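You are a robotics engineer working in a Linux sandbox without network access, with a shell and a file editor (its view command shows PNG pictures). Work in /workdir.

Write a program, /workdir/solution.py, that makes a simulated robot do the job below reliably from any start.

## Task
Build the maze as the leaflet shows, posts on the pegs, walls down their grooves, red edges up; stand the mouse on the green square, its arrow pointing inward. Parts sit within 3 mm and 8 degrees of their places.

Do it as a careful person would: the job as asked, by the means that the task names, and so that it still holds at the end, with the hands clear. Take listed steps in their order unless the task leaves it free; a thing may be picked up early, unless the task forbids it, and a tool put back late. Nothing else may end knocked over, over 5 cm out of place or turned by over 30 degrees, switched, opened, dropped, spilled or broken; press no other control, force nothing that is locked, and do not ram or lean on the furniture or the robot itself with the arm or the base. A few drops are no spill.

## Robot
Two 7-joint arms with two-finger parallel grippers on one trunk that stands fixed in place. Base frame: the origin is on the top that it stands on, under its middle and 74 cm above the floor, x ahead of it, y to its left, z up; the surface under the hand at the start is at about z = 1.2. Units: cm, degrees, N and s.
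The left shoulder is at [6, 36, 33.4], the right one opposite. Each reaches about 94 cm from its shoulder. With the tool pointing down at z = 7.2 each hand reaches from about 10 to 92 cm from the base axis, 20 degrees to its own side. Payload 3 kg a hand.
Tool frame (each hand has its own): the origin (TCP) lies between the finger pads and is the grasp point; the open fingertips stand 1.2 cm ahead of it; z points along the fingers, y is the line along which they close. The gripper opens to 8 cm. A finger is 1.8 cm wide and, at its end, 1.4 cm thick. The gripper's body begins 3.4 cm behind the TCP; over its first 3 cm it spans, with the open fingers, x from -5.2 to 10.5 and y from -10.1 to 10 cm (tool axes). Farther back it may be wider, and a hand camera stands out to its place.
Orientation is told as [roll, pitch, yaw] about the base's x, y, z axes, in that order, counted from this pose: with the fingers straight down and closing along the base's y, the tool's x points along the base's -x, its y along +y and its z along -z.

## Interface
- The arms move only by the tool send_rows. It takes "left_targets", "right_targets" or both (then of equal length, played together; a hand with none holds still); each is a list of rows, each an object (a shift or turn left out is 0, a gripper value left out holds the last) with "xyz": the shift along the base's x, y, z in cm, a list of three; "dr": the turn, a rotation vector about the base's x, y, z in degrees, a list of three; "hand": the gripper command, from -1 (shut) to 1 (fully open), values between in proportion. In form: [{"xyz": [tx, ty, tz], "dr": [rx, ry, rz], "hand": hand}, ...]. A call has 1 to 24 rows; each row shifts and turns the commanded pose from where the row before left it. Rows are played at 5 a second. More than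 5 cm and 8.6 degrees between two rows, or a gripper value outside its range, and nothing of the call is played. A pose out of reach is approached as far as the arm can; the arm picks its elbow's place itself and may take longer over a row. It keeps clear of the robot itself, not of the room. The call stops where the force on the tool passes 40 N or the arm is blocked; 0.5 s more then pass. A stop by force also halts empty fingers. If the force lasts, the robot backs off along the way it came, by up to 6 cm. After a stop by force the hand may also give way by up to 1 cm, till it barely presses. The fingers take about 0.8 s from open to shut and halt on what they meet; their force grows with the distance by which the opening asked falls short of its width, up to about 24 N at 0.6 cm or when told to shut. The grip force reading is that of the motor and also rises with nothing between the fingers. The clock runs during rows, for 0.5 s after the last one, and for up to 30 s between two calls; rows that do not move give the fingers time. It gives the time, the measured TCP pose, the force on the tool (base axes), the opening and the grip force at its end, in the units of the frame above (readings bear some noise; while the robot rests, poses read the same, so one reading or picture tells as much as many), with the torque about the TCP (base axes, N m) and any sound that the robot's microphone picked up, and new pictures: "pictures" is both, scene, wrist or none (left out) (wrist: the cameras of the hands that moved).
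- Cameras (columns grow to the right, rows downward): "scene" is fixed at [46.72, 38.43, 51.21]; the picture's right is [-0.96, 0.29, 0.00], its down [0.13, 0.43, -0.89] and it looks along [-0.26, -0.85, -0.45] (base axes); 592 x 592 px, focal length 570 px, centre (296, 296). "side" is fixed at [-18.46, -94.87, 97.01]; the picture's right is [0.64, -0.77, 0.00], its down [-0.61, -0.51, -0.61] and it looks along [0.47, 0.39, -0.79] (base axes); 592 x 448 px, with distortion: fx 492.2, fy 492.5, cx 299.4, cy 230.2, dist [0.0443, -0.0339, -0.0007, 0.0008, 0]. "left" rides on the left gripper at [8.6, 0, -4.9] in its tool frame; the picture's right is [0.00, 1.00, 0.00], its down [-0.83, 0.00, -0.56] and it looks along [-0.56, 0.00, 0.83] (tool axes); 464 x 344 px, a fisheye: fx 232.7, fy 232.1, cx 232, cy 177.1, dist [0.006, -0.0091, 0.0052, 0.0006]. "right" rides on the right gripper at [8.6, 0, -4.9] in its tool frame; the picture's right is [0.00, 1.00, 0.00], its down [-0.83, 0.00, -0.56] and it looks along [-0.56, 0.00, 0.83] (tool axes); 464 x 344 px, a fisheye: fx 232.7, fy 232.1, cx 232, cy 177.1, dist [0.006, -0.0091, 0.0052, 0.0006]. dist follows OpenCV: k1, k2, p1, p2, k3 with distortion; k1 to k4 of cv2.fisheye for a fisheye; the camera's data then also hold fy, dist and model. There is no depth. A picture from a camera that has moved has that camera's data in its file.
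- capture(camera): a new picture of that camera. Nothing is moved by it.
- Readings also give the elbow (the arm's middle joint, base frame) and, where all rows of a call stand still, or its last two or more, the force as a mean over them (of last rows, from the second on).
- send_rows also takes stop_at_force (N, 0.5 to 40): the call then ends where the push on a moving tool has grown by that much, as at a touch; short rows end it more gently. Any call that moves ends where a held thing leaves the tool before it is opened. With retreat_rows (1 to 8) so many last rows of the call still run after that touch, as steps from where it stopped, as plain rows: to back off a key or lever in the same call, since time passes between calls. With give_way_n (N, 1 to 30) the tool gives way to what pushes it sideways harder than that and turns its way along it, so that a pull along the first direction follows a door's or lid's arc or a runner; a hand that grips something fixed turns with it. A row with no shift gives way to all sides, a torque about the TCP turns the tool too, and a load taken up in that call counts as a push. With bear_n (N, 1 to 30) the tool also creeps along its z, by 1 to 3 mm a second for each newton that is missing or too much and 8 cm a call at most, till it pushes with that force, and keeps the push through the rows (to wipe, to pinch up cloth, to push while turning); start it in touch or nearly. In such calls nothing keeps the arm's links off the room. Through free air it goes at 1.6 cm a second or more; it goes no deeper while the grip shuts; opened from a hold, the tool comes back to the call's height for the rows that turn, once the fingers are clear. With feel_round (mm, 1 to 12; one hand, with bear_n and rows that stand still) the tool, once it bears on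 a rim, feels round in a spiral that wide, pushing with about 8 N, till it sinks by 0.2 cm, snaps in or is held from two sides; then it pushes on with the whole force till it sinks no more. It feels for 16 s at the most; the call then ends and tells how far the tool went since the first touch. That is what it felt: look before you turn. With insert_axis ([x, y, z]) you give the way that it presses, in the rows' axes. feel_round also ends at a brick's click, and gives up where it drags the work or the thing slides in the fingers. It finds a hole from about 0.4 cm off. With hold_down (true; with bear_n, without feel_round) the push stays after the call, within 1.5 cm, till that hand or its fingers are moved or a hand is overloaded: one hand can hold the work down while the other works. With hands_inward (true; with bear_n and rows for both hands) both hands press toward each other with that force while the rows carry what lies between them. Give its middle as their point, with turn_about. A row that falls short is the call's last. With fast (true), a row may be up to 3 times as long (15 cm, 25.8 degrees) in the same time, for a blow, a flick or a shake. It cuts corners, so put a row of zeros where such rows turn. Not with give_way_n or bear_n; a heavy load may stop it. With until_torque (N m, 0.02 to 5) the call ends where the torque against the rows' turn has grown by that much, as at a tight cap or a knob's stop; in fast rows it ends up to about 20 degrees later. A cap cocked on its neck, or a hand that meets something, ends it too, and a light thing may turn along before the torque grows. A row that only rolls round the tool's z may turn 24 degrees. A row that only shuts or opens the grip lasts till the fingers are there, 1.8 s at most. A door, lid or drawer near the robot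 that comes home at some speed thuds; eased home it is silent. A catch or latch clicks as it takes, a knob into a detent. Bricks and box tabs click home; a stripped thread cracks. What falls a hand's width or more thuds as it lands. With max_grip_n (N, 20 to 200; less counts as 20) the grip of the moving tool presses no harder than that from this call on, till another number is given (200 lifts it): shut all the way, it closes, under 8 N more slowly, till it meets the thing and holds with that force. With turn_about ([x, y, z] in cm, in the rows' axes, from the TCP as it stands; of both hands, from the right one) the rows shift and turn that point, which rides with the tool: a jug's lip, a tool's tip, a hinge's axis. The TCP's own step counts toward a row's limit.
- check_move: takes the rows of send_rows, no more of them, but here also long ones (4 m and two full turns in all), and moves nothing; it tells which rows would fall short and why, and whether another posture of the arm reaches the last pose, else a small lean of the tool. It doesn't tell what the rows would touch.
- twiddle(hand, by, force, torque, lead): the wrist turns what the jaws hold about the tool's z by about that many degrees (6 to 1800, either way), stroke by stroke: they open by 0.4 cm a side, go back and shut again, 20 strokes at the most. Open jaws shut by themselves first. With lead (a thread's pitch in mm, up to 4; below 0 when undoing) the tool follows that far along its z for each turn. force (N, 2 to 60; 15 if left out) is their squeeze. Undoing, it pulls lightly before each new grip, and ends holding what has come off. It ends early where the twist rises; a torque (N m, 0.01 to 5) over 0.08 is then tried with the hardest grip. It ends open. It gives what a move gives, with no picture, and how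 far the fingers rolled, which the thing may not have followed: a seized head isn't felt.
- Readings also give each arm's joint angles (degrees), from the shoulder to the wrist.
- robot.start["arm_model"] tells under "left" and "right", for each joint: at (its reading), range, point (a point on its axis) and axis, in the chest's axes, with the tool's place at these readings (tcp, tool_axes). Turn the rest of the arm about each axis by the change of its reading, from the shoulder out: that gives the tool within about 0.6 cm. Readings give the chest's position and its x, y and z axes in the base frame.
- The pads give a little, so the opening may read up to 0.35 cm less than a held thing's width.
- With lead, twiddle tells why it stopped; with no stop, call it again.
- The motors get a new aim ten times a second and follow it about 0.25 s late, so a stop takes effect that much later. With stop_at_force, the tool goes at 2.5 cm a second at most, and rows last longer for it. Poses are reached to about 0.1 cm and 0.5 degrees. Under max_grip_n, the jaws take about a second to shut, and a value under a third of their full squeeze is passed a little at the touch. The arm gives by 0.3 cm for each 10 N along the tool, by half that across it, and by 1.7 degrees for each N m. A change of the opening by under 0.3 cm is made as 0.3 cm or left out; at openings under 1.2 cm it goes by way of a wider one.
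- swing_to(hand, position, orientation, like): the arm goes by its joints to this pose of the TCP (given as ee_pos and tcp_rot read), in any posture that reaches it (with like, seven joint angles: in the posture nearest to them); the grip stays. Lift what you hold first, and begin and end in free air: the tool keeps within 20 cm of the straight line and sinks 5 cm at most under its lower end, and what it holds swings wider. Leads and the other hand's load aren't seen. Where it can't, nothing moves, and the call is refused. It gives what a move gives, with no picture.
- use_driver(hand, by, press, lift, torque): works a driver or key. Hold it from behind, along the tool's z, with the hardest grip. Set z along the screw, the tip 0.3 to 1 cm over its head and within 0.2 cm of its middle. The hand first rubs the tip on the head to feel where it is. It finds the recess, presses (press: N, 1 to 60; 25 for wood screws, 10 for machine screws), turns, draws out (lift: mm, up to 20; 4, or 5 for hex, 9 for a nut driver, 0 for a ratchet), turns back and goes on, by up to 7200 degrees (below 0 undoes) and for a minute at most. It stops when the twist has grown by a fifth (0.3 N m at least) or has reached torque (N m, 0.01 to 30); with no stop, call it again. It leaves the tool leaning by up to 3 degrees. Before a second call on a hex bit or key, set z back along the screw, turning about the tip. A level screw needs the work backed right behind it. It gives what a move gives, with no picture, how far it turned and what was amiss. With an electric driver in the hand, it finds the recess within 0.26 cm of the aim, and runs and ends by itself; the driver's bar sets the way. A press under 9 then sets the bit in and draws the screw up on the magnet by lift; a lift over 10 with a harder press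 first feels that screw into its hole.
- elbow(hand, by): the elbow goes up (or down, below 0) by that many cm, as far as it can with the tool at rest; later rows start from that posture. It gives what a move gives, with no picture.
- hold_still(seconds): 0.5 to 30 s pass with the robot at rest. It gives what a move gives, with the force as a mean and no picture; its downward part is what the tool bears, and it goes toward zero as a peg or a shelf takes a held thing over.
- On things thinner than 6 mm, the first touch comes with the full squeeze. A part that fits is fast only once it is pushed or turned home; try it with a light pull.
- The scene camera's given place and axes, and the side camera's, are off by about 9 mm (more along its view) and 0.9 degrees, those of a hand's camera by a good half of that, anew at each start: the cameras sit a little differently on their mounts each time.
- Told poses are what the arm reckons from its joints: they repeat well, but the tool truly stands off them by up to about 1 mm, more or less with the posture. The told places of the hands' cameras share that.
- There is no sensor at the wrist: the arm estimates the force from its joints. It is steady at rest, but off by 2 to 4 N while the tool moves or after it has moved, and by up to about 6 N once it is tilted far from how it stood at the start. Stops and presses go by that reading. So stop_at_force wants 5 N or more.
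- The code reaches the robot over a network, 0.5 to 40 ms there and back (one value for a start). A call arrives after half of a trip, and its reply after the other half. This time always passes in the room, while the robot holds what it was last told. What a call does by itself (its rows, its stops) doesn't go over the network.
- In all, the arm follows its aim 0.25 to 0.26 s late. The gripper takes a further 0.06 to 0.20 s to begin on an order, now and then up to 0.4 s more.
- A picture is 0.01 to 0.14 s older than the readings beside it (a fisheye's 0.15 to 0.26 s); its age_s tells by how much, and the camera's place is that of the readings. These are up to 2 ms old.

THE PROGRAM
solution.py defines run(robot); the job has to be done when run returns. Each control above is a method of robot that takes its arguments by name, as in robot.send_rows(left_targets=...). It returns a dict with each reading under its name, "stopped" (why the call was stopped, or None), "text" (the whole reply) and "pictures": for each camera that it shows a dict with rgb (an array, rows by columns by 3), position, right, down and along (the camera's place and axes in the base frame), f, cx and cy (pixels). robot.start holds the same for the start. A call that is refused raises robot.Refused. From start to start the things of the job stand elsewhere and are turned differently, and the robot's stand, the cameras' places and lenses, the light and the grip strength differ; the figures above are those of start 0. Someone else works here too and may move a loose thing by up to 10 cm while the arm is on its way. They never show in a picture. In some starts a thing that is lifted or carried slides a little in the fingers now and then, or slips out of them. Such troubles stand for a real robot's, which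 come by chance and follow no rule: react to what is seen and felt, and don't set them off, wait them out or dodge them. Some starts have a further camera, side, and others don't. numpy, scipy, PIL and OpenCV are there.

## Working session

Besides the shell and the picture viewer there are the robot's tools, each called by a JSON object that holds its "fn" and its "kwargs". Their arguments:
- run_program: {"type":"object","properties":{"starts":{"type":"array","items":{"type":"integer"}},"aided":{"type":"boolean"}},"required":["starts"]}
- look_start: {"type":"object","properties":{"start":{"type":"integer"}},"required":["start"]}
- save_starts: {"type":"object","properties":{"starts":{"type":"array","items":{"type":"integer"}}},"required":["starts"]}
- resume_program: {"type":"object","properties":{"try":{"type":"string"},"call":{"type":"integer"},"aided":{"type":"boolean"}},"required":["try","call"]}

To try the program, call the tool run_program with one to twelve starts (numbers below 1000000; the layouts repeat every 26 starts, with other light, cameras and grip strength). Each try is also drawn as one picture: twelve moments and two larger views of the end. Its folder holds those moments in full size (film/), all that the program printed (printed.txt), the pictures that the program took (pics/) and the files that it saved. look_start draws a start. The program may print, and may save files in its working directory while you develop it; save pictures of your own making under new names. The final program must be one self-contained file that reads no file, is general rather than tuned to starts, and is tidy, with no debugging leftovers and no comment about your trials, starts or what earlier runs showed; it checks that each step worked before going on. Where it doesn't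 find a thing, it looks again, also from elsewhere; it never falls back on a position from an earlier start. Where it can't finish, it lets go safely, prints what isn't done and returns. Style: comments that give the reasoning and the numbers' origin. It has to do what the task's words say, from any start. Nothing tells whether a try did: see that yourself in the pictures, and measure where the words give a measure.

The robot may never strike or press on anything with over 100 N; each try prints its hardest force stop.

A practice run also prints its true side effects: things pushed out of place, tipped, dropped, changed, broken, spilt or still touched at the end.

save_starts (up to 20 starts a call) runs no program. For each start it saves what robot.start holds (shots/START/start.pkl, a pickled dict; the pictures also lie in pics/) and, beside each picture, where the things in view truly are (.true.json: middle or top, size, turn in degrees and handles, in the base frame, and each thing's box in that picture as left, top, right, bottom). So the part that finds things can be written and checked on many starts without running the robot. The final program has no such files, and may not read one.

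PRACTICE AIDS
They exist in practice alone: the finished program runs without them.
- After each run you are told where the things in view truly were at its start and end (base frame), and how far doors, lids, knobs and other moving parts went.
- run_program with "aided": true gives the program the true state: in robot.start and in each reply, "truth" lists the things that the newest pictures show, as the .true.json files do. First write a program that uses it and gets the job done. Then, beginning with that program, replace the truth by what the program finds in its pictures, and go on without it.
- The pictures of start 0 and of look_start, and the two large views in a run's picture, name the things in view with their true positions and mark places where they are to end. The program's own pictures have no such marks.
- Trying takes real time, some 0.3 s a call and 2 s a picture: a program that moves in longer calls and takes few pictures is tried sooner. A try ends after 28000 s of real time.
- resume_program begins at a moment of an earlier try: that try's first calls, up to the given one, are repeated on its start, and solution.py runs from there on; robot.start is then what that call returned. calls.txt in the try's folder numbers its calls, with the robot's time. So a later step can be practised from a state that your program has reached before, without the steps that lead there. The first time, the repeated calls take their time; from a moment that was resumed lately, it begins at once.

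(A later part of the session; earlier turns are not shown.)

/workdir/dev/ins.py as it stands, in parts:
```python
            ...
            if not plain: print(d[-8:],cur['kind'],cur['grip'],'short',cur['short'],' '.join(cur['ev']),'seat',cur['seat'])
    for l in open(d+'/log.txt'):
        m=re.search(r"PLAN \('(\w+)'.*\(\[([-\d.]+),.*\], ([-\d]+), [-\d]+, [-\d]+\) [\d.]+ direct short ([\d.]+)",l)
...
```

{"fn": "run_program", "kwargs": {"starts": [158,161,162,164,166,167,170,172,173,174,175,177]}}

```text
start 158: the program ran to its end; ended at 818 s after 595 calls; force stops 0; side effects: none; picture: runs/038_start158/film.png
truly, at the start (base frame, cm): maze post middle [40.6, -70.0, 1.8], turned 122.0 degrees; maze post middle [10.6, -3.2, 1.8], turned -163.0 degrees; maze post middle [28.6, -71.4, 1.8], turned 68.0 degrees; maze post middle [10.8, -22.0, 1.8], turned 42.0 degrees; maze post middle [49.4, -59.3, 1.8], turned 151.0 degrees; maze post middle [17.4, -2.2, 1.8], turned 179.0 degrees; maze wall middle [8.7, -8.3, 1.8], turned -11.0 degrees; maze wall middle [17.3, -31.3, 1.8], turned -100.0 degrees; maze wall middle [16.9, 7.6, 1.8], turned 149.0 degrees; maze wall middle [40.1, -56.6, 1.8], turned -124.0 degrees; maze wall middle [45.8, 12.8, 1.8], turned 117.0 degrees; maze wall middle [13.0, -48.0, 1.8], turned -165.0 degrees; maze wall middle [29.6, 3.0, 1.8], turned -90.0 degrees; maze wall middle [27.6, -63.5, 1.8], turned -39.0 degrees; maze wall middle [45.8, -1.2, 1.8], turned -179.0 degrees; robot mouse middle [10.6, -61.8, 1.1], turned -145.0 degrees
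truly, at the end (base frame, cm): maze post middle [31.6, -38.2, 3.0], turned 180.0 degrees; maze post middle [41.2, -19.0, 3.0], turned 0.0 degrees; maze post middle [31.6, -28.6, 3.0], turned 91.0 degrees; maze post middle [41.2, -28.6, 3.0], turned 90.0 degrees; maze post middle [31.6, -19.0, 3.0], turned -91.0 degrees; maze post middle [41.2, -38.2, 3.0], turned 0.0 degrees; maze wall middle [22.0, -43.0, 3.0], turned -90.0 degrees; maze wall middle [22.0, -33.4, 3.0], turned -90.0 degrees; maze wall middle [26.8, -18.9, 3.0], turned -180.0 degrees; maze wall middle [36.5, -19.0, 3.0], turned 180.0 degrees; maze wall middle [36.4, -28.5, 3.0], turned 180.0 degrees; maze wall middle [22.0, -23.8, 3.0], turned -90.0 degrees; maze wall middle [46.1, -38.2, 3.0], turned 180.0 degrees; maze wall middle [31.7, -43.0, 3.0], turned -90.0 degrees; maze wall middle [41.2, -33.3, 3.0], turned -90.0 degrees; robot mouse middle [26.7, -14.1, 2.3], turned -90.0 degrees

start 161: the program ran to its end; ended at 678 s after 497 calls; force stops 0; side effects: none; picture: runs/038_start161/film.png
truly, at the start (base frame, cm): maze post middle [41.8, -52.3, 1.8], turned 157.0 degrees; maze post middle [53.5, -5.0, 1.8], turned 71.0 degrees; maze post middle [28.3, -3.8, 1.8], turned -62.0 degrees; maze post middle [24.7, -75.7, 1.8], turned 76.0 degrees; maze post middle [38.2, -0.7, 1.8], turned -132.0 degrees; maze wall middle [20.2, -3.0, 1.8], turned 175.0 degrees; maze wall middle [26.4, -56.2, 1.8], turned 177.0 degrees; maze wall middle [59.4, 7.0, 1.8], turned 12.0 degrees; maze wall middle [12.1, -23.7, 1.8], turned 137.0 degrees; maze wall middle [30.6, 3.7, 1.8], turned -52.0 degrees; maze wall middle [41.1, -73.5, 1.8], turned 9.0 degrees; maze wall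 middle [43.5, 2.9, 1.8], turned -94.0 degrees; maze wall middle [17.8, -46.8, 1.8], turned -125.0 degrees; maze wall middle [29.8, 12.6, 1.8], turned -134.0 degrees; robot mouse middle [39.0, -62.1, 1.1], turned 129.0 degrees; maze leaflet middle [64.0, -29.0, 13.3], turned -91.0 degrees
truly, at the end (base frame, cm): maze post middle [41.2, -38.2, 3.0], turned 180.0 degrees; maze post middle [41.2, -28.6, 3.0], turned -88.0 degrees; maze post middle [41.2, -19.0, 3.0], turned 180.0 degrees; maze post middle [31.6, -28.6, 3.0], turned 177.0 degrees; maze post middle [31.6, -19.0, 3.0], turned 180.0 degrees; maze post middle [31.6, -38.2, 3.0], turned 179.0 degrees; maze wall middle [36.4, -19.0, 3.0], turned 0.0 degrees; maze wall middle [22.0, -43.0, 3.0], turned 90.0 degrees; maze wall middle [36.5, -28.7, 3.0], turned 0.0 degrees; maze wall middle [22.1, -23.8, 3.0], turned 90.0 degrees; maze wall middle [26.8, -18.9, 3.0], turned 180.0 degrees; maze wall middle [31.6, -43.0, 3.0], turned -90.0 degrees; maze wall middle [46.1, -38.2, 3.0], turned -180.0 degrees; maze wall middle [22.0, -33.4, 3.0], turned 90.0 degrees; maze wall middle [41.2, -33.4, 3.0], turned 89.0 degrees; robot mouse middle [26.8, -14.1, 2.3], turned -90.0 degrees

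start 162: the program ran to its end; ended at 844 s after 585 calls; force stops 0; side effects: none; picture: runs/038_start162/film.png
truly, at the start (base frame, cm): maze post middle [38.5, -30.8, 1.8], turned -105.0 degrees; maze post middle [13.5, 10.3, 1.8], turned -35.0 degrees; maze post middle [31.7, -47.6, 1.8], turned 44.0 degrees; maze post middle [16.0, -0.4, 1.8], turned -158.0 degrees; maze post middle [13.5, -20.3, 1.8], turned 107.0 degrees; maze post middle [9.6, 24.1, 1.8], turned -96.0 degrees; maze wall middle [25.8, 33.2, 1.8], turned -106.0 degrees; maze wall middle [52.8, -35.4, 1.8], turned 23.0 degrees; maze wall middle [7.3, 15.3, 1.8], turned -169.0 degrees; maze wall middle [25.1, -26.5, 1.8], turned -100.0 degrees; maze wall middle [42.6, 38.8, 1.8], turned 23.0 degrees; maze wall middle [9.6, -12.0, 1.8], turned 126.0 degrees; maze wall middle [55.9, 31.5, 1.8], turned -142.0 degrees; maze wall middle [25.1, -35.9, 1.8], turned -40.0 degrees; maze wall middle [33.1, 32.0, 1.8], turned 153.0 degrees; robot mouse middle [45.0, -24.8, 1.1], turned -82.0 degrees
truly, at the end (base frame, cm): maze post middle [31.6, 1.4, 3.0], turned 0.0 degrees; maze post middle [31.6, 11.0, 3.0], turned 180.0 degrees; maze post middle [41.2, 11.0, 3.0], turned 90.0 degrees; maze post middle [31.6, -8.2, 3.0], turned 90.0 degrees; maze post middle [41.2, -8.2, 3.0], turned 1.0 degrees; maze post middle [41.2, 1.4, 3.0], turned -91.0 degrees; maze wall middle [22.0, 6.2, 3.0], turned 90.0 degrees; maze wall middle [36.4, 1.3, 3.0], turned 0.0 degrees; maze wall middle [21.9, -13.0, 3.0], turned -90.0 degrees; maze wall middle [26.8, 11.0, 3.0], turned 180.0 degrees; maze wall middle [46.0, -8.2, 3.0], turned 0.0 degrees; maze wall middle [31.6,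 -13.1, 3.0], turned -90.0 degrees; maze wall middle [22.0, -3.5, 3.0], turned -90.0 degrees; maze wall middle [36.4, 10.9, 3.0], turned 180.0 degrees; maze wall middle [41.2, -3.4, 3.0], turned 90.0 degrees; robot mouse middle [26.8, 15.8, 2.3], turned -90.0 degrees

start 164: the program ran to its end; ended at 671 s after 500 calls; force stops 0; side effects: none; picture: runs/038_start164/film.png
truly, at the start (base frame, cm): maze post middle [51.2, -69.7, 1.8], turned 179.0 degrees; maze post middle [35.8, 5.9, 1.8], turned 21.0 degrees; maze post middle [8.2, -69.1, 1.8], turned 162.0 degrees; maze post middle [11.3, -6.2, 1.8], turned 3.0 degrees; maze post middle [33.8, -62.6, 1.8], turned -8.0 degrees; maze post middle [25.7, 3.6, 1.8], turned 153.0 degrees; maze wall middle [16.2, -22.2, 1.8], turned -79.0 degrees; maze wall middle [34.5, -84.4, 1.8], turned 170.0 degrees; maze wall middle [34.1, -7.8, 1.8], turned -142.0 degrees; maze wall middle [37.0, -75.0, 1.8], turned -140.0 degrees; maze wall middle [4.0, -18.5, 1.8], turned -94.0 degrees; maze wall middle [17.4, -47.5, 1.8], turned -42.0 degrees; maze wall middle [45.0, -2.0, 1.8], turned 99.0 degrees; maze wall middle [16.8, -62.3, 1.8], turned 169.0 degrees; maze wall middle [47.1, -11.2, 1.8], turned -31.0 degrees; robot mouse middle [60.8, -69.3, 1.1], turned 43.0 degrees
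truly, at the end (base frame, cm): maze post middle [31.6, -38.6, 3.0], turned -90.0 degrees; maze post middle [31.6, -29.0, 3.0], turned -90.0 degrees; maze post middle [41.2, -29.0, 3.0], turned 90.0 degrees; maze post middle [41.2, -48.2, 3.0], turned 0.0 degrees; maze post middle [41.2, -38.6, 3.0], turned 0.0 degrees; maze post middle [31.6, -48.2, 3.0], turned 90.0 degrees; maze wall middle [22.0, -33.7, 3.0], turned -90.0 degrees; maze wall middle [36.4, -38.5, 3.0], turned -180.0 degrees; maze wall middle [26.8, -29.0, 3.0], turned 180.0 degrees; maze wall middle [46.1, -48.2, 3.0], turned 0.0 degrees; maze wall middle [22.0, -53.0, 3.0], turned 90.0 degrees; maze wall middle [22.1, -43.4, 3.0], turned -90.0 degrees; maze wall middle [41.2, -43.3, 3.0], turned 90.0 degrees; maze wall middle [36.4, -29.0, 3.0], turned 180.0 degrees; maze wall middle [31.6, -53.0, 3.0], turned -90.0 degrees; robot mouse middle [26.8, -24.1, 2.3], turned -89.0 degrees

start 166: the program ran to its end; ended at 621 s after 474 calls; force stops 0; side effects: none; picture: runs/038_start166/film.png
truly, at the start (base frame, cm): maze post middle [52.2, -78.1, 1.8], turned -73.0 degrees; maze post middle [16.6, -49.3, 1.8], turned -116.0 degrees; maze post middle [9.5, -66.7, 1.8], turned 4.0 degrees; maze post middle [46.3, -3.6, 1.8], turned -52.0 degrees; maze post middle [13.0, -71.6, 1.8], turned 107.0 degrees; maze post middle [48.9, -13.6, 1.8], turned 159.0 degrees; maze wall middle [19.2, -24.3, 1.8], turned -23.0 degrees; maze wall middle [42.4, -79.8, 1.8], turned 100.0 degrees; maze wall middle [33.0, -22.3, 1.8], turned -37.0 degrees; maze wall middle [12.9, -82.0, 1.8], turned 134.0 degrees; maze wall middle [32.6, -11.6, 1.8], turned -166.0 degrees; maze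 wall middle [60.8, -75.4, 1.8], turned 59.0 degrees; maze wall middle [44.4, -25.2, 1.8], turned -164.0 degrees; maze wall middle [23.3, -87.5, 1.8], turned 43.0 degrees; maze wall middle [42.7, -12.5, 1.8], turned 120.0 degrees; robot mouse middle [33.0, -82.5, 1.1], turned -28.0 degrees
truly, at the end (base frame, cm): maze post middle [31.6, -39.0, 3.0], turned 0.0 degrees; maze post middle [41.2, -58.2, 3.0], turned -179.0 degrees; maze post middle [41.2, -48.6, 3.0], turned 90.0 degrees; maze post middle [31.6, -48.6, 3.0], turned -89.0 degrees; maze post middle [41.2, -39.0, 3.0], turned 1.0 degrees; maze post middle [31.6, -58.2, 3.0], turned -90.0 degrees; maze wall middle [22.1, -63.0, 3.0], turned -90.0 degrees; maze wall middle [36.5, -48.6, 3.0], turned 0.0 degrees; maze wall middle [22.0, -43.8, 3.0], turned -90.0 degrees; maze wall middle [46.1, -58.2, 3.0], turned 180.0 degrees; maze wall middle [26.8, -39.0, 3.0], turned 180.0 degrees; maze wall middle [22.0, -53.3, 3.0], turned 90.0 degrees; maze wall middle [36.5, -39.0, 3.0], turned 180.0 degrees; maze wall middle [41.2, -53.3, 3.0], turned 90.0 degrees; maze wall middle [31.7, -63.0, 3.0], turned 90.0 degrees; robot mouse middle [26.8, -34.3, 2.3], turned -90.0 degrees

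start 167: the program ran to its end; ended at 718 s after 528 calls; force stops 0; side effects: none; picture: runs/038_start167/film.png
truly, at the start (base frame, cm): maze post middle [39.4, -32.2, 1.8], turned 148.0 degrees; maze post middle [34.0, 32.2, 1.8], turned 27.0 degrees; maze post middle [16.9, -30.7, 1.8], turned -3.0 degrees; maze post middle [48.6, 37.2, 1.8], turned 15.0 degrees; maze post middle [39.7, -37.8, 1.8], turned 51.0 degrees; maze post middle [29.6, 35.5, 1.8], turned -137.0 degrees; maze wall middle [39.3, 33.9, 1.8], turned 106.0 degrees; maze wall middle [52.5, -37.7, 1.8], turned 8.0 degrees; maze wall middle [16.6, 28.5, 1.8], turned 76.0 degrees; maze wall middle [12.2, -16.6, 1.8], turned -101.0 degrees; maze wall middle [47.0, 28.7, 1.8], turned -94.0 degrees; maze wall middle [31.3, -26.6, 1.8], turned -94.0 degrees; maze wall middle [11.1, 13.3, 1.8], turned 50.0 degrees; maze wall middle [45.7, -27.1, 1.8], turned 91.0 degrees; maze wall middle [57.1, 28.0, 1.8], turned -93.0 degrees; robot mouse middle [41.4, -44.1, 1.1], turned -132.0 degrees
truly, at the end (base frame, cm): maze post middle [31.6, 1.4, 3.0], turned -90.0 degrees; maze post middle [31.6, 11.0, 3.0], turned -91.0 degrees; maze post middle [41.2, 1.4, 3.0], turned 90.0 degrees; maze post middle [41.2, 11.0, 3.0], turned -179.0 degrees; maze post middle [31.6, -8.2, 3.0], turned 0.0 degrees; maze post middle [41.2, -8.2, 3.0], turned -92.0 degrees; maze wall middle [26.8, 11.1, 3.0], turned 0.0 degrees; maze wall middle [41.2, -3.3, 3.0], turned 90.0 degrees; maze wall middle [22.0, -3.5, 3.0], turned -90.0 degrees; maze wall middle [22.0, -13.0, 3.0], turned 90.0 degrees; maze wall middle [36.5, 1.4, 3.0], turned 180.0 degrees; maze wall middle [36.4,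 11.0, 3.0], turned 0.0 degrees; maze wall middle [31.6, -12.9, 3.0], turned -90.0 degrees; maze wall middle [46.1, -8.2, 3.0], turned 0.0 degrees; maze wall middle [22.1, 6.2, 3.0], turned 90.0 degrees; robot mouse middle [26.7, 15.9, 2.3], turned -90.0 degrees

start 170: the program ran to its end; ended at 1193 s after 840 calls; force stops 0; side effects: none; picture: runs/038_start170/film.png
truly, at the start (base frame, cm): maze post middle [36.0, -80.8, 1.8], turned -68.0 degrees; maze post middle [26.2, 1.1, 1.8], turned 53.0 degrees; maze post middle [32.4, -62.7, 1.8], turned -133.0 degrees; maze post middle [11.0, -25.2, 1.8], turned -166.0 degrees; maze post middle [38.8, -88.0, 1.8], turned -127.0 degrees; maze post middle [13.3, -15.1, 1.8], turned -154.0 degrees; maze wall middle [19.3, -10.0, 1.8], turned -107.0 degrees; maze wall middle [6.3, -72.9, 1.8], turned -62.0 degrees; maze wall middle [11.1, 4.1, 1.8], turned 11.0 degrees; maze wall middle [17.3, -74.9, 1.8], turned 137.0 degrees; maze wall middle [51.1, -3.2, 1.8], turned -151.0 degrees; maze wall middle [55.1, -72.7, 1.8], turned -31.0 degrees; maze wall middle [35.0, -3.8, 1.8], turned -32.0 degrees; maze wall middle [24.3, -73.3, 1.8], turned 100.0 degrees; maze wall middle [44.3, -11.9, 1.8], turned -117.0 degrees; robot mouse middle [15.8, -59.7, 1.1], turned -20.0 degrees
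truly, at the end (base frame, cm): maze post middle [31.6, -38.6, 3.0], turned 0.0 degrees; maze post middle [31.6, -48.2, 3.0], turned 0.0 degrees; maze post middle [41.2, -38.6, 3.0], turned 92.0 degrees; maze post middle [41.2, -48.2, 3.0], turned -90.0 degrees; maze post middle [31.6, -29.0, 3.0], turned 180.0 degrees; maze post middle [41.2, -29.0, 3.0], turned 0.0 degrees; maze wall middle [22.0, -33.8, 3.0], turned -90.0 degrees; maze wall middle [22.0, -43.5, 3.0], turned -90.0 degrees; maze wall middle [22.0, -53.0, 3.0], turned -90.0 degrees; maze wall middle [36.5, -29.0, 3.0], turned 180.0 degrees; maze wall middle [41.2, -43.4, 3.0], turned 90.0 degrees; maze wall middle [36.5, -38.6, 3.0], turned 0.0 degrees; maze wall middle [26.8, -29.0, 3.0], turned -180.0 degrees; maze wall middle [31.6, -53.0, 3.0], turned 90.0 degrees; maze wall middle [46.1, -48.3, 3.0], turned -180.0 degrees; robot mouse middle [26.8, -24.2, 2.3], turned -90.0 degrees

start 172: the program ran to its end; ended at 726 s after 524 calls; force stops 0; side effects: none; picture: runs/038_start172/film.png
truly, at the start (base frame, cm): maze post middle [12.3, -3.7, 1.8], turned -129.0 degrees; maze post middle [38.9, 41.8, 1.8], turned 137.0 degrees; maze post middle [56.1, -25.2, 1.8], turned -89.0 degrees; maze post middle [39.1, 25.6, 1.8], turned 106.0 degrees; maze post middle [51.6, -45.5, 1.8], turned 178.0 degrees; maze post middle [24.2, 28.1, 1.8], turned -168.0 degrees; maze wall middle [47.4, 42.9, 1.8], turned 131.0 degrees; maze wall middle [20.6, -19.8, 1.8], turned -173.0 degrees; maze wall middle [14.1, 18.9, 1.8], turned -97.0 degrees; maze wall middle [26.0, -43.9, 1.8], turned 65.0 degrees; maze wall middle [16.8, 35.0, 1.8], turned -98.0 degrees; maze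 wall middle [21.5, -29.4, 1.8], turned -50.0 degrees; maze wall middle [46.2, 23.8, 1.8], turned 158.0 degrees; maze wall middle [40.7, -28.4, 1.8], turned -68.0 degrees; maze wall middle [6.5, 15.3, 1.8], turned 12.0 degrees; robot mouse middle [34.2, -28.7, 1.1], turned 8.0 degrees
truly, at the end (base frame, cm): maze post middle [41.2, 1.4, 3.0], turned 180.0 degrees; maze post middle [41.2, -8.2, 3.0], turned -90.0 degrees; maze post middle [41.2, 11.0, 3.0], turned 0.0 degrees; maze post middle [31.6, 11.0, 3.0], turned -90.0 degrees; maze post middle [31.6, -8.2, 3.0], turned 0.0 degrees; maze post middle [31.6, 1.4, 3.0], turned 180.0 degrees; maze wall middle [26.9, 11.0, 3.0], turned 180.0 degrees; maze wall middle [31.6, -13.1, 3.0], turned -90.0 degrees; maze wall middle [36.3, 1.5, 3.0], turned 0.0 degrees; maze wall middle [36.5, 10.9, 3.0], turned 0.0 degrees; maze wall middle [22.0, -3.4, 3.0], turned 90.0 degrees; maze wall middle [22.0, -12.9, 3.0], turned 90.0 degrees; maze wall middle [46.0, -8.2, 3.0], turned 180.0 degrees; maze wall middle [41.2, -3.3, 3.0], turned -90.0 degrees; maze wall middle [22.1, 6.3, 3.0], turned -90.0 degrees; robot mouse middle [26.8, 15.8, 2.3], turned -90.0 degrees

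start 173: the program ran to its end; ended at 738 s after 542 calls; force stops 0; side effects: none; picture: runs/038_start173/film.png
truly, at the start (base frame, cm): maze post middle [37.2, -57.0, 1.8], turned -76.0 degrees; maze post middle [26.1, 16.0, 1.8], turned -33.0 degrees; maze post middle [46.0, -56.6, 1.8], turned -85.0 degrees; maze post middle [17.3, -12.3, 1.8], turned -71.0 degrees; maze post middle [25.3, -53.7, 1.8], turned -54.0 degrees; maze post middle [11.9, -3.4, 1.8], turned 63.0 degrees; maze wall middle [17.2, 16.6, 1.8], turned 160.0 degrees; maze wall middle [57.8, -56.7, 1.8], turned 17.0 degrees; maze wall middle [31.7, 3.1, 1.8], turned 14.0 degrees; maze wall middle [35.4, -46.1, 1.8], turned 90.0 degrees; maze wall middle [15.9, 27.1, 1.8], turned 8.0 degrees; maze wall middle [31.9, -68.7, 1.8], turned -118.0 degrees; maze wall middle [8.9, 9.7, 1.8], turned -169.0 degrees; maze wall middle [48.4, -49.0, 1.8], turned 125.0 degrees; maze wall middle [46.4, 23.2, 1.8], turned -136.0 degrees; robot mouse middle [19.1, -60.2, 1.1], turned 53.0 degrees
truly, at the end (base frame, cm): maze post middle [41.2, -28.2, 3.0], turned -180.0 degrees; maze post middle [31.6, -18.6, 3.0], turned -90.0 degrees; maze post middle [31.6, -28.2, 3.0], turned -94.0 degrees; maze post middle [41.2, -18.6, 3.0], turned 180.0 degrees; maze post middle [31.6, -9.0, 3.0], turned 91.0 degrees; maze post middle [41.2, -9.0, 3.0], turned -2.0 degrees; maze wall middle [46.1, -28.3, 3.0], turned 0.0 degrees; maze wall middle [41.2, -23.3, 3.0], turned 90.0 degrees; maze wall middle [22.1, -13.8, 3.0], turned 90.0 degrees; maze wall middle [36.5, -8.9, 3.0], turned -180.0 degrees; maze wall middle [22.0, -23.5, 3.0], turned 90.0 degrees; maze wall middle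 [26.8, -9.0, 3.0], turned -180.0 degrees; maze wall middle [22.0, -33.0, 3.0], turned 90.0 degrees; maze wall middle [31.5, -33.0, 3.0], turned 91.0 degrees; maze wall middle [36.4, -18.5, 3.0], turned 0.0 degrees; robot mouse middle [26.8, -4.2, 2.3], turned -90.0 degrees

start 174: the program ran to its end; ended at 605 s after 457 calls; force stops 0; side effects: none; picture: runs/038_start174/film.png
truly, at the start (base frame, cm): maze post middle [32.5, -95.4, 1.8], turned -40.0 degrees; maze post middle [24.4, -1.1, 1.8], turned 82.0 degrees; maze post middle [6.6, -54.7, 1.8], turned -41.0 degrees; maze post middle [30.7, -7.9, 1.8], turned 160.0 degrees; maze post middle [25.3, -86.1, 1.8], turned 9.0 degrees; maze post middle [54.0, -18.5, 1.8], turned -71.0 degrees; maze wall middle [31.3, -13.4, 1.8], turned 149.0 degrees; maze wall middle [15.0, -79.4, 1.8], turned 158.0 degrees; maze wall middle [21.0, -14.7, 1.8], turned -151.0 degrees; maze wall middle [11.4, -85.0, 1.8], turned 21.0 degrees; maze wall middle [4.9, -20.5, 1.8], turned 31.0 degrees; maze wall middle [34.4, -83.2, 1.8], turned 125.0 degrees; maze wall middle [36.1, -24.0, 1.8], turned -160.0 degrees; maze wall middle [48.8, -79.4, 1.8], turned 81.0 degrees; maze wall middle [44.2, -19.2, 1.8], turned -92.0 degrees; robot mouse middle [26.2, -76.9, 1.1], turned -144.0 degrees
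truly, at the end (base frame, cm): maze post middle [31.6, -48.6, 3.0], turned -95.0 degrees; maze post middle [41.2, -39.0, 3.0], turned 90.0 degrees; maze post middle [41.2, -58.2, 3.0], turned -90.0 degrees; maze post middle [41.2, -48.6, 3.0], turned -90.0 degrees; maze post middle [31.6, -39.0, 3.0], turned 88.0 degrees; maze post middle [31.6, -58.2, 3.0], turned -90.0 degrees; maze wall middle [31.7, -63.0, 3.0], turned -90.0 degrees; maze wall middle [26.8, -39.0, 3.0], turned -180.0 degrees; maze wall middle [22.0, -53.4, 3.0], turned 90.0 degrees; maze wall middle [46.1, -58.2, 3.0], turned 180.0 degrees; maze wall middle [22.1, -63.0, 3.0], turned -90.0 degrees; maze wall middle [41.2, -53.5, 3.0], turned -90.0 degrees; maze wall middle [22.0, -43.8, 3.0], turned 90.0 degrees; maze wall middle [36.5, -48.7, 3.0], turned -180.0 degrees; maze wall middle [36.5, -39.1, 3.0], turned -180.0 degrees; robot mouse middle [26.9, -34.3, 2.3], turned -90.0 degrees

start 175: the program ran to its end; ended at 880 s after 601 calls; force stops 0; side effects: none; picture: runs/038_start175/film.png
truly, at the start (base frame, cm): maze post middle [18.3, -61.5, 1.8], turned 24.0 degrees; maze post middle [21.1, -4.4, 1.8], turned 58.0 degrees; maze post middle [36.3, -76.4, 1.8], turned 12.0 degrees; maze post middle [10.5, -15.2, 1.8], turned 46.0 degrees; maze post middle [24.4, -73.4, 1.8], turned -80.0 degrees; maze post middle [17.5, -13.1, 1.8], turned 71.0 degrees; maze wall middle [26.0, 17.2, 1.8], turned 130.0 degrees; maze wall middle [18.8, -31.9, 1.8], turned -109.0 degrees; maze wall middle [29.9, -0.6, 1.8], turned -124.0 degrees; maze wall middle [49.3, -60.0, 1.8], turned -95.0 degrees; maze wall middle [4.0, 6.9, 1.8], turned -178.0 degrees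; maze wall middle [34.0, -63.6, 1.8], turned 35.0 degrees; maze wall middle [51.3, -1.1, 1.8], turned 51.0 degrees; maze wall middle [20.6, -68.0, 1.8], turned -5.0 degrees; maze wall middle [41.4, 5.2, 1.8], turned 34.0 degrees; robot mouse middle [12.5, -59.1, 1.1], turned 3.0 degrees
truly, at the end (base frame, cm): maze post middle [41.2, -38.2, 3.0], turned 90.0 degrees; maze post middle [31.6, -28.6, 3.0], turned 0.0 degrees; maze post middle [31.6, -19.0, 3.0], turned -89.0 degrees; maze post middle [41.2, -19.0, 3.0], turned 0.0 degrees; maze post middle [31.6, -38.2, 3.0], turned -90.0 degrees; maze post middle [41.2, -28.6, 3.0], turned -1.0 degrees; maze wall middle [46.1, -38.2, 3.0], turned 0.0 degrees; maze wall middle [22.0, -43.0, 3.0], turned -90.0 degrees; maze wall middle [41.1, -33.5, 3.0], turned -90.0 degrees; maze wall middle [26.8, -19.0, 3.0], turned 0.0 degrees; maze wall middle [22.0, -23.8, 3.0], turned 90.0 degrees; maze wall middle [36.4, -19.0, 3.0], turned -180.0 degrees; maze wall middle [31.6, -42.9, 3.0], turned -90.0 degrees; maze wall middle [22.1, -33.4, 3.0], turned 90.0 degrees; maze wall middle [36.4, -28.6, 3.0], turned -180.0 degrees; robot mouse middle [26.8, -14.1, 2.3], turned -90.0 degrees

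start 177: the program ran to its end; ended at 583 s after 451 calls; force stops 0; side effects: none; picture: runs/038_start177/film.png
truly, at the start (base frame, cm): maze post middle [23.2, -80.8, 1.8], turned 0.0 degrees; maze post middle [32.4, -20.4, 1.8], turned -19.0 degrees; maze post middle [22.5, -74.8, 1.8], turned 48.0 degrees; maze post middle [45.6, -9.3, 1.8], turned -161.0 degrees; maze post middle [6.3, -61.0, 1.8], turned -112.0 degrees; maze post middle [22.5, -16.2, 1.8], turned 68.0 degrees; maze wall middle [7.4, -10.4, 1.8], turned 83.0 degrees; maze wall middle [33.6, -72.9, 1.8], turned -164.0 degrees; maze wall middle [42.6, -25.6, 1.8], turned 3.0 degrees; maze wall middle [40.1, -84.3, 1.8], turned 114.0 degrees; maze wall middle [60.0, -17.3, 1.8], turned -144.0 degrees; maze wall middle [53.9, -73.1, 1.8], turned -162.0 degrees; maze wall middle [17.4, -20.6, 1.8], turned -73.0 degrees; maze wall middle [53.8, -81.2, 1.8], turned -37.0 degrees; maze wall middle [35.4, -15.3, 1.8], turned 4.0 degrees; robot mouse middle [7.9, -73.1, 1.1], turned -42.0 degrees
truly, at the end (base frame, cm): maze post middle [31.6, -39.0, 3.0], turned 91.0 degrees; maze post middle [41.2, -39.0, 3.0], turned -94.0 degrees; maze post middle [31.6, -58.2, 3.0], turned 88.0 degrees; maze post middle [31.6, -48.6, 3.0], turned -180.0 degrees; maze post middle [41.2, -58.2, 3.0], turned 0.0 degrees; maze post middle [41.2, -48.6, 3.0], turned 0.0 degrees; maze wall middle [22.1, -62.9, 3.0], turned 90.0 degrees; maze wall middle [46.1, -58.2, 3.0], turned 180.0 degrees; maze wall middle [31.6, -63.0, 3.0], turned -90.0 degrees; maze wall middle [41.3, -53.4, 3.0], turned 90.0 degrees; maze wall middle [22.0, -53.4, 3.0], turned 90.0 degrees; maze wall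 middle [36.4, -38.9, 3.0], turned 0.0 degrees; maze wall middle [22.0, -43.8, 3.0], turned 90.0 degrees; maze wall middle [36.4, -48.5, 3.0], turned 0.0 degrees; maze wall middle [26.8, -39.0, 3.0], turned 0.0 degrees; robot mouse middle [26.8, -34.2, 2.3], turned -90.0 degrees
```

```bash
cd /workdir; grep -E "FAULT|LOSS|PUT AWAY|# gone|NO PLAN|# fallen|SLID|Traceback|DRAG|PUSH|was blocked|result \('mouse" runs/038*/log.txt | sed 's/runs\/038_start//; s/\/log.txt//' | cut -c1-170; for d in runs/038*; do echo -n "$d searches: "; grep -c "# search" $d/log.txt; done; ls runs/038_start170 | grep -v pkl
```

```text
158:  # PUT AWAY right post
158:  # PUT AWAY right post
158:  # FAULT the wall does not show in the fingers as it should
158:  # PUT AWAY right wall
158:  # held [ 0.24  0.08 -1.91  0.01 -2.98  0.14] 0.32 0.72 SLID
158:  # PUT AWAY right wall
158:  # held [ 0.1   0.01 -0.33 -0.   -1.87  0.17] 0.75 0.94 SLID
158:  # LOSS a wall slipped out of the fingers [ 12.5  -9.    6.5  -0.   -0.2 -11.2]
158:  # PUT AWAY right wall
158:  # result ('mouse', (0.5, 0.5)) [-0.05  0.04 -0.    0.    0.    0.14] 0.79 True
161:  # PUT AWAY right wall
161:  # result ('mouse', (0.5, 0.5)) [-0.04  0.03  0.    0.01 -0.   -0.05] 0.95 True
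162:  # FAULT the fingers met something on their way down to a post
162:  # FAULT the fingers met something on their way down to a post
162:  # FAULT the fingers met something on their way down to a post
162:  # FAULT the fingers met something on their way down to a post
162:  # PLAN ('post', (2, 2)) right post [ 9.6 24.1  1.8] ('DRAG', array([ 0.3, -3. ,  0. ]), array([  9.9,  23.9,   5.1,  10.6,  49.2, -22.8])) 2.22 relay
162:  # FAULT the fingers met something on their way down
162:  # PLAN ('post', (2, 2)) right post [ 9.6 24.1  1.8] ('DRAG', array([ 1.4, -2.6,  0. ]), array([ 10.1,  23.8,   5. ,  16.7,  58.4, -28.9])) 3.47 relay
162:  # gone post [ 9.6 24.1  1.8]
162:  # PUT AWAY right post
162:  # held [-0.34 -0.05 -1.1  -0.08  7.73  0.01] 0.07 0.57 SLID
162:  # LOSS a wall slipped out of the fingers [ 33.9 -30.8  12.1  -0.9  -0.2 147.2]
162:  # PUT AWAY left wall
162:  # result ('mouse', (0.5, 0.5)) [-0.03  0.03 -0.    0.01 -0.   -0.02] 0.82 True
164:  # PUT AWAY right wall
164:  # held [-0.32  0.11 -0.11 -0.03  3.76 -0.43] 0.81 1.0 SLID
164:  # PUT AWAY right wall
164:  # result ('mouse', (0.5, 0.5)) [-0.06  0.14 -0.    0.   -0.    0.7 ] 0.85 True
166:  # result ('mouse', (0.5, 0.5)) [ 0.01 -0.04 -0.   -0.01 -0.    0.55] 0.85 True
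167:  # PUT AWAY right post
167:  # PUT AWAY left wall
167:  # result ('mouse', (0.5, 0.5)) [-0.06  0.05 -0.    0.01 -0.    0.41] 0.87 True
170:  # PLAN ('post', (3, 2)) right post [ 10.9 -25.4   1.8] ('DRAG', array([-2. ,  7.8,  0. ]), array([ 11.1, -24.8,   5. , -38.6,  51.1,  66.9])) 2.13 relay
170:  # gone post [ 10.9 -25.4   1.8]
170:  # fallen wall [  6.12 -27.82   1.8 ] [-0. -0. -1.] area 10.5 shares [0.11, 0.09, 0.09, 0.12]
170:  # fallen wall [  5.65 -27.27   1.8 ] [0. 0. 1.] area 9.3 shares [0.12, 0.2, 0.12, 0.14]
170:  # fallen wall [ 59.25 -18.21   0.5 ] [0. 1. 0.] area 15.2 shares [0.11, 0.14, 0.09, 0.12]
170:  # fallen wall [ 59.14 -18.29   0.5 ] [-0.  1.  0.] area 15.5 shares [0.1, 0.12, 0.08, 0.1]
170:  # fallen wall [ 59.17 -18.21   0.62] [0.08 0.97 0.23] area 16.1 shares [0.28, 0.23, 0.11, 0.12]
170:  # fallen wall [ 59.1  -18.34   0.5 ] [ 0.  1. -0.] area 15.9 shares [0.15, 0.19, 0.06, 0.1]
170:  # NO PLAN [('mouse', array([ 15.8, -59.8,   1.1])), ('wall', array([ 44.3, -11.9,   1.8])), ('wall', array([ 55. , -72.7,   1.8])), ('wall', array([11.1,  4.1,  1.8
170:  # fallen post [ 10.19 -22.59   0.8 ] [-0. -1.  0.] area 5.9 shares [0.66, 0.64, 0.72, 0.83]
170:  # PUT AWAY left post
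170:  # PUT AWAY left post
170:  # PUT AWAY right post
170:  # held [-0.04  0.04 -0.   -0.    3.    0.09] 0.74 0.91 SLID
170:  # result ('mouse', (0.5, 0.5)) [ 0.01 -0.02 -0.    0.01  0.    0.17] 0.82 True
172:  # PUT AWAY right post
172:  # PLAN ('wall', (2, 0), (3, 0)) left wall [16.7 35.2  1.8] ('PUSH', array([ 1.7, 12.6,  0. ]), array([ 16.8,  27.8,   3.4,  -9.6,  60.6, -14.8])) 6.49 relay
172:  # gone wall [16.6 35.1  1.8]
172:  # result ('mouse', (0.5, 0.5)) [ 0.02  0.01  0.   -0.01  0.    0.08] 0.85 True
173:  # PUT AWAY right post
173:  # PUT AWAY right wall
173:  # PUT AWAY right wall
173:  # PUT AWAY left wall
173:  # held [-0.27 -0.   -0.4  -0.01  1.93 -0.39] 0.69 0.91 SLID
173:  # result ('mouse', (0.5, 0.5)) [ 0.01  0.02  0.    0.01  0.   -0.17] 0.97 True
174:  # held [-0.05 -0.03 -0.14  0.09  1.02  0.09] 0.82 0.97 SLID
174:  # result ('mouse', (0.5, 0.5)) [ 0.09 -0.09 -0.    0.01 -0.    0.38] 0.82 True
175:  # held [ 0.06  0.03 -0.84  0.   -0.43 -0.  ] 0.14 1.0 SLID
175:  # held [-0.02  0.12 -1.53 -0.21 -0.47  0.04] 0.12 0.82 SLID
175:  # PLAN ('wall', (2, 0), (3, 0)) left wall [ 18.7 -32.    1.8] ('DRAG', array([-0.6, 12. ,  0. ]), array([ 19.4, -30.1,   5.1, -21.9,  35.8,  60.3])) 6.41 relay
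175:  # gone wall [ 18.7 -32.    1.8]
175:  # LOSS a wall slipped out of the fingers [ 22.6   2.6   7.3   6.2 -11.7  -6.3]
175:  # fallen wall [20.82  3.93  0.5 ] [0. 1. 0.] area 25.4 shares [0.68, 0.71, 0.48, 0.42]
175:  # PUT AWAY left wall
175:  # PUT AWAY right wall
175:  # held [-0.01  0.02 -0.05 -0.01  0.    4.14] 0.23 0.91 SLID
175:  # PUT AWAY left wall
175:  # result ('mouse', (0.5, 0.5)) [0.01 0.02 0.   0.01 0.   0.31] 0.82 True
177:  # result ('mouse', (0.5, 0.5)) [-0.04 -0.02 -0.   -0.01 -0.   -0.22] 0.92 True
runs/038_start158 searches: 5
runs/038_start161 searches: 4
runs/038_start162 searches: 5
runs/038_start164 searches: 3
runs/038_start166 searches: 5
runs/038_start167 searches: 10
runs/038_start170 searches: 35
runs/038_start172 searches: 7
runs/038_start173 searches: 5
runs/038_start174 searches: 4
runs/038_start175 searches: 9
runs/038_start177 searches: 3
calls.txt
film
film.png
log.txt
pics
printed.txt
solution.py
watchdog.txt
```

```bash
cd /workdir && n=$(grep -n "FAULT the fingers met" runs/038_start162/log.txt | head -1 | cut -d: -f1); sed -n "$((n-14)),$((n+75))p" runs/038_start162/log.txt | grep -v "seen\|# view" | cut -c1-330
```

```text
  # sight board 0.96 [ 0.076  0.104 -0.027  0.04   0.051  0.148]
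  # result ('post', (3, 2)) [-0.01  0.01 -0.   -0.02  0.06 -0.04] 1.0 True
  # PLAN ('post', (2, 2)) left post [ 9.6 24.1  1.8] ([0.0, 0.0, 3.0], [0.0, 1.0, 0.0], 60, 0, 14) 4.47 relay
    215.9 l rows [41.37, -8.18, 9.53] [0.1, -9.9, -179.9] F[-0.4, -0.2, 0.9] w3.0 g0.2 j[-9, 51, 62, 116, -47, 54, -101] 
    218.0 l swing(0) [35.92, -4.99, 14.39] [-10.8, 7.1, -121.2] F[-0.3, -0.1, -0.2] w3.0 g0.1 j[-3, 30, 59, 124, -32, 58, -43] 
    220.0 l swing(1) [10.18, 20.3, 9.48] [0.1, 59.8, -82.2] F[0.1, -0.9, 0.9] w3.0 g0.1 j[16, 19, 56, 158, -18, 75, 13] 
  # again [ 0.   -0.   -0.    0.   -0.    0.02] 1.0
    222.1 l rows [9.73, 22.26, 6.3] [0.0, 60.3, -82.1] F[0.4, -1.4, 1.7] w3.0 g0.1 j[20, 26, 49, 159, -24, 70, 18] 
    223.2 l rows [9.77, 22.46, 5.84] [-0.1, 60.0, -82.2] F[1.1, -1.2, 1.7] w3.0 g0.2 j[20, 26, 48, 159, -26, 70, 19] STOP stopped in row 3 (left hand): the force on the tool changed by as much as was asked; the commanded pose now lies on the row's line, as far along as the tool got
    224.5 l rows [10.13, 20.19, 9.49] [0.3, 60.1, -81.5] F[1.2, -1.0, -0.6] w3.0 g0.0 j[17, 19, 56, 157, -17, 75, 13] 
  # FAULT the fingers met something on their way down to a post
  # PLAN ('post', (2, 2)) right post [ 9.6 24.1  1.8] ([0.0, 0.0, 3.0], [0.0, 1.0, 0.0], 60, 0, 14) 7.04 relay
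    229.6 r rows [47.22, -43.27, 49.69] [-0.2, -0.1, -0.1] F[0.4, -0.4, -0.3] w2.96 g0.1 j[-9, -25, -1, 120, 0, 85, -10] 
    232.3 l swing(5) [40.51, 38.31, 21.8] [-2.8, 37.3, -22.0] F[-0.5, -1.0, 0.8] w3.0 g0.0 j[-21, -3, 23, 138, -9, 80, -16] 
    234.9 l swing(3) [20.42, 75.32, 49.7] [-0.1, 0.0, 25.0] F[-0.8, -0.6, 1.1] w3.0 g0.0 j[-67, -25, -2, 120, -1, 85, -44] 
    237.6 r swing(2) [44.9, 8.48, 35.97] [63.6, 20.4, 5.1] F[1.6, -0.6, 0.7] w2.96 g0.1 j[20, 1, 16, 126, 81, 59, -7] 
    240.2 r swing(0) [10.1, 20.27, 9.51] [0.2, 60.2, -81.9] F[3.6, -1.0, 0.5] w2.96 g0.1 j[53, 27, 29, 132, 163, 34, -6] 
  # again [-0. -0. -0.  0. -0. -0.] 1.0
    242.3 r rows [9.93, 22.13, 6.27] [-0.2, 59.8, -82.1] F[3.1, 0.2, 2.7] w2.96 g0.1 j[55, 34, 27, 127, 163, 34, -9] 
    243.4 r rows [9.89, 22.46, 5.79] [-0.2, 59.7, -82.1] F[3.0, -0.4, 2.3] w2.96 g0.0 j[56, 35, 26, 126, 163, 34, -9] STOP stopped in row 3 (right hand): the force on the tool changed by as much as was asked; the commanded pose now lies on the row's line, as far along as the tool got
    244.5 r rows [10.14, 20.15, 9.45] [-0.2, 59.8, -82.8] F[1.6, 1.4, 0.5] w2.96 g0.0 j[53, 27, 28, 132, 163, 33, -6] 
  # FAULT the fingers met something on their way down to a post
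  # PLAN ('post', (2, 2)) left post [ 9.6 24.1  1.8] ([0.0, 0.0, 3.0], [0.0, 1.0, 0.0], 60, 0, 14) 8.02 relay
    250.2 l rows [20.3, 75.36, 49.68] [-0.1, -0.1, 25.0] F[-0.1, -0.5, 0.9] w3.0 g0.1 j[-67, -25, -2, 120, -1, 85, -44] 
    252.9 r swing(4) [45.07, 8.41, 36.0] [64.7, 19.9, 5.0] F[0.7, -0.5, 2.0] w2.96 g0.1 j[27, 1, 9, 126, 82, 59, -8] 
    255.6 r swing(1) [47.24, -43.33, 49.71] [0.2, 0.1, -0.1] F[2.1, 2.9, 0.9] w2.96 g0.0 j[-8, -25, -1, 120, 0, 85, -10] 
    257.6 l swing(0) [40.77, 37.67, 22.37] [-2.6, 36.1, -23.0] F[0.6, 0.7, 1.7] w3.0 g0.2 j[-23, -4, 25, 139, -8, 80, -16] 
    259.7 l swing(0) [10.16, 20.22, 9.5] [0.0, 60.3, -82.4] F[1.1, -1.9, -0.4] w3.0 g0.0 j[22, 17, 51, 157, -15, 75, 11] 
  # again [ 0.   -0.   -0.    0.   -0.    0.01] 1.0
    261.8 l rows [9.79, 22.17, 6.21] [0.4, 59.9, -81.8] F[0.6, -1.9, 1.6] w3.0 g0.1 j[25, 23, 45, 159, -22, 69, 16] 
    262.9 l rows [9.77, 22.49, 5.8] [0.3, 59.6, -81.9] F[1.3, -1.4, 2.1] w3.0 g0.0 j[25, 24, 45, 159, -23, 68, 17] STOP stopped in row 3 (left hand): the force on the tool changed by as much as was asked; the commanded pose now lies on the row's line, as far along as the tool got
    264.0 l rows [10.15, 20.24, 9.46] [-0.2, 60.0, -82.0] F[0.7, 0.1, 0.6] w3.0 g0.0 j[22, 16, 51, 158, -15, 74, 11] 
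  # FAULT the fingers met something on their way down to a post
  # PLAN ('post', (2, 2)) right post [ 9.6 24.1  1.8] ([0.0, 0.0, 3.0], [0.0, 1.0, 0.0], 60, 0, 14) 10.05 relay
    268.6 r rows [47.23, -43.26, 49.72] [0.1, 0.2, -0.1] F[2.9, 1.1, -0.9] w2.96 g0.1 j[-8, -25, -1, 120, 0, 85, -10] 
    271.3 l swing(8) [40.83, 37.61, 22.35] [-3.4, 35.6, -23.1] F[-0.1, -0.6, 0.6] w3.0 g0.0 j[-15, -4, 17, 139, -8, 80, -16] 
    274.2 l swing(3) [20.46, 75.37, 49.67] [0.2, 0.2, 25.1] F[-0.7, -0.8, 0.9] w3.0 g0.1 j[-67, -25, -2, 120, -1, 85, -44] 
    276.9 r swing(3) [44.63, 8.66, 36.22] [63.7, 20.7, 5.5] F[1.9, -1.8, 1.5] w2.96 g0.0 j[20, 0, 16, 126, 80, 59, -6] 
    279.5 r swing(0) [10.17, 20.25, 9.52] [0.4, 59.9, -81.7] F[2.9, 1.5, 1.3] w2.96 g0.1 j[55, 26, 27, 132, 162, 34, -5] 
  # again [-0.   -0.   -0.    0.   -0.    0.01] 1.0
    281.5 r rows [9.84, 22.17, 6.23] [-0.5, 60.2, -82.3] F[0.4, 0.2, 2.3] w2.96 g0.0 j[57, 33, 25, 127, 163, 35, -7] 
    282.7 r rows [9.88, 22.53, 5.83] [-0.5, 60.0, -82.3] F[0.6, 0.2, 2.2] w2.96 g0.0 j[58, 34, 25, 126, 163, 35, -7] STOP stopped in row 3 (right hand): the force on the tool changed by as much as was asked; the commanded pose now lies on the row's line, as far along as the tool got
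    283.8 r rows [10.17, 20.1, 9.44] [0.5, 59.9, -81.6] F[3.5, -1.0, -1.0] w2.96 g0.0 j[55, 26, 27, 132, 162, 34, -5] 
  # FAULT the fingers met something on their way down to a post
  # PLAN ('post', (2, 2)) right post [ 9.6 24.1  1.8] ('DRAG', array([ 0.3, -3. ,  0. ]), array([  9.9,  23.9,   5.1,  10.6,  49.2, -22.8])) 2.22 relay
    314.9 r rows [10.16, 20.14, 9.42] [0.5, 60.0, -81.5] F[3.5, -0.8, -0.8] w0.0 g22.9 j[55, 26, 27, 132, 162, 34, -5] 
    317.1 r swing(1) [18.27, 26.13, 16.02] [19.7, 56.0, -36.6] F[0.7, -0.6, -0.4] w0.0 g22.4 j[54, 25, 21, 120, 102, 33, 26] 
  # REFUSED swing right [54.0, 25.0, 21.0, 120.0, 102.0, 33.0, 26.0] [55.0, 31.0, 24.0, 118.0, 62.0, 43.0, 48.0] [ 9.9 23.9 11.6] [  0.  50. -24.] 3
    318.3 r swing(0) [13.85, 25.75, 14.05] [10.7, 54.0, -29.9] F[1.5, 0.2, 0.4] w0.0 g22.8 j[54, 28, 22, 119, 82, 38, 37] 
  # REFUSED swing right [54.0, 28.0, 22.0, 119.0, 82.0, 38.0, 37.0] [55.0, 31.0, 24.0, 118.0, 62.0, 43.0, 48.0] [ 9.9 23.9 11.6] [  0.  50. -24.] 2
    319.2 r swing(1) [11.81, 25.01, 12.86] [5.5, 52.1, -27.3] F[1.8, -1.2, 1.7] w0.0 g22.3 j[56, 29, 21, 118, 73, 41, 42] 
  # REFUSED swing right [56.0, 29.0, 21.0, 118.0, 73.0, 41.0, 42.0] [55.0, 31.0, 24.0, 118.0, 62.0, 43.0, 48.0] [ 9.9 23.9 11.6] [  0.  50. -24.] 1
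    320.1 r swing(0) [10.83, 24.5, 12.19] [2.7, 51.1, -26.0] F[2.2, -0.7, 1.6] w0.0 g22.7 j[55, 30, 23, 118, 67, 42, 45] 
  # REFUSED swing right [55.0, 30.0, 23.0, 118.0, 67.0, 42.0, 45.0] [55.0, 31.0, 24.0, 118.0, 62.0, 43.0, 48.0] [ 9.9 23.9 11.6] [  0.  50. -24.] 0
    320.8 r rows [10.08, 24.03, 11.61] [-0.1, 50.2, -24.4] F[2.9, -0.4, 1.8] w0.0 g22.7 j[56, 31, 22, 117, 62, 44, 48] 
    320.8 r swing(1) [10.08, 24.03, 11.61] [-0.1, 50.2, -24.4] F[2.9, -0.4, 1.8] w0.0 g22.7 j[56, 31, 22, 117, 62, 44, 48] 
    322.6 r rows [10.05, 23.96, 11.61] [-0.1, 50.2, -24.4] F[2.7, -2.0, 2.5] w0.0 g23.0 j[56, 31, 22, 118, 62, 44, 48] 
  # FAULT the fingers met something on their way down
  # PLAN ('post', (2, 2)) right post [ 9.6 24.1  1.8] ('DRAG', array([ 1.4, -2.6,  0. ]), array([ 10.1,  23.8,   5. ,  16.7,  58.4, -28.9])) 3.47 relay
    353.3 r rows [10.05, 23.97, 11.61] [-0.1, 50.2, -24.4] F[2.7, -1.7, 2.7] w0.0 g22.5 j[56, 31, 22, 118, 62, 44, 48] 
    354.3 r swing(1) [10.11, 23.74, 11.52] [0.1, 59.9, -31.5] F[2.3, 0.2, 1.1] w0.0 g22.9 j[50, 33, 26, 120, 77, 46, 38] 
    358.2 r rows [10.17, 23.78, 5.66] [0.0, 60.0, -32.1] F[3.9, -2.3, 1.8] w0.0 g22.2 j[50, 41, 26, 116, 78, 43, 32] 
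  # gone post [ 9.6 24.1  1.8]
    360.5 r rows [10.2, 23.82, 4.97] [0.0, 60.0, -32.0] F[1.3, 0.0, 3.6] w0.0 g23.1 j[51, 42, 26, 116, 78, 43, 32] STOP stopped in row 9 (right hand): the force on the tool changed by as much as was asked; the commanded pose now lies on the row's line, as far along as the tool got
    363.2 r rows [11.65, 21.23, 4.95] [0.1, 60.1, -32.0] F[1.9, 0.2, 6.0] w0.0 g23.1 j[48, 40, 25, 120, 78, 44, 29] 
    364.4 r rows [11.59, 21.11, 9.11] [0.0, 59.9, -32.0] F[2.8, -1.2, 0.7] w0.0 g22.3 j[47, 34, 26, 123, 77, 46, 33] 
    366.1 r swing(0) [13.51, 21.6, 20.89] [-0.1, 33.9, -30.6] F[1.3, -0.5, 0.7] w0.0 g22.8 j[57, 14, 20, 125, 45, 41, 72] 
```

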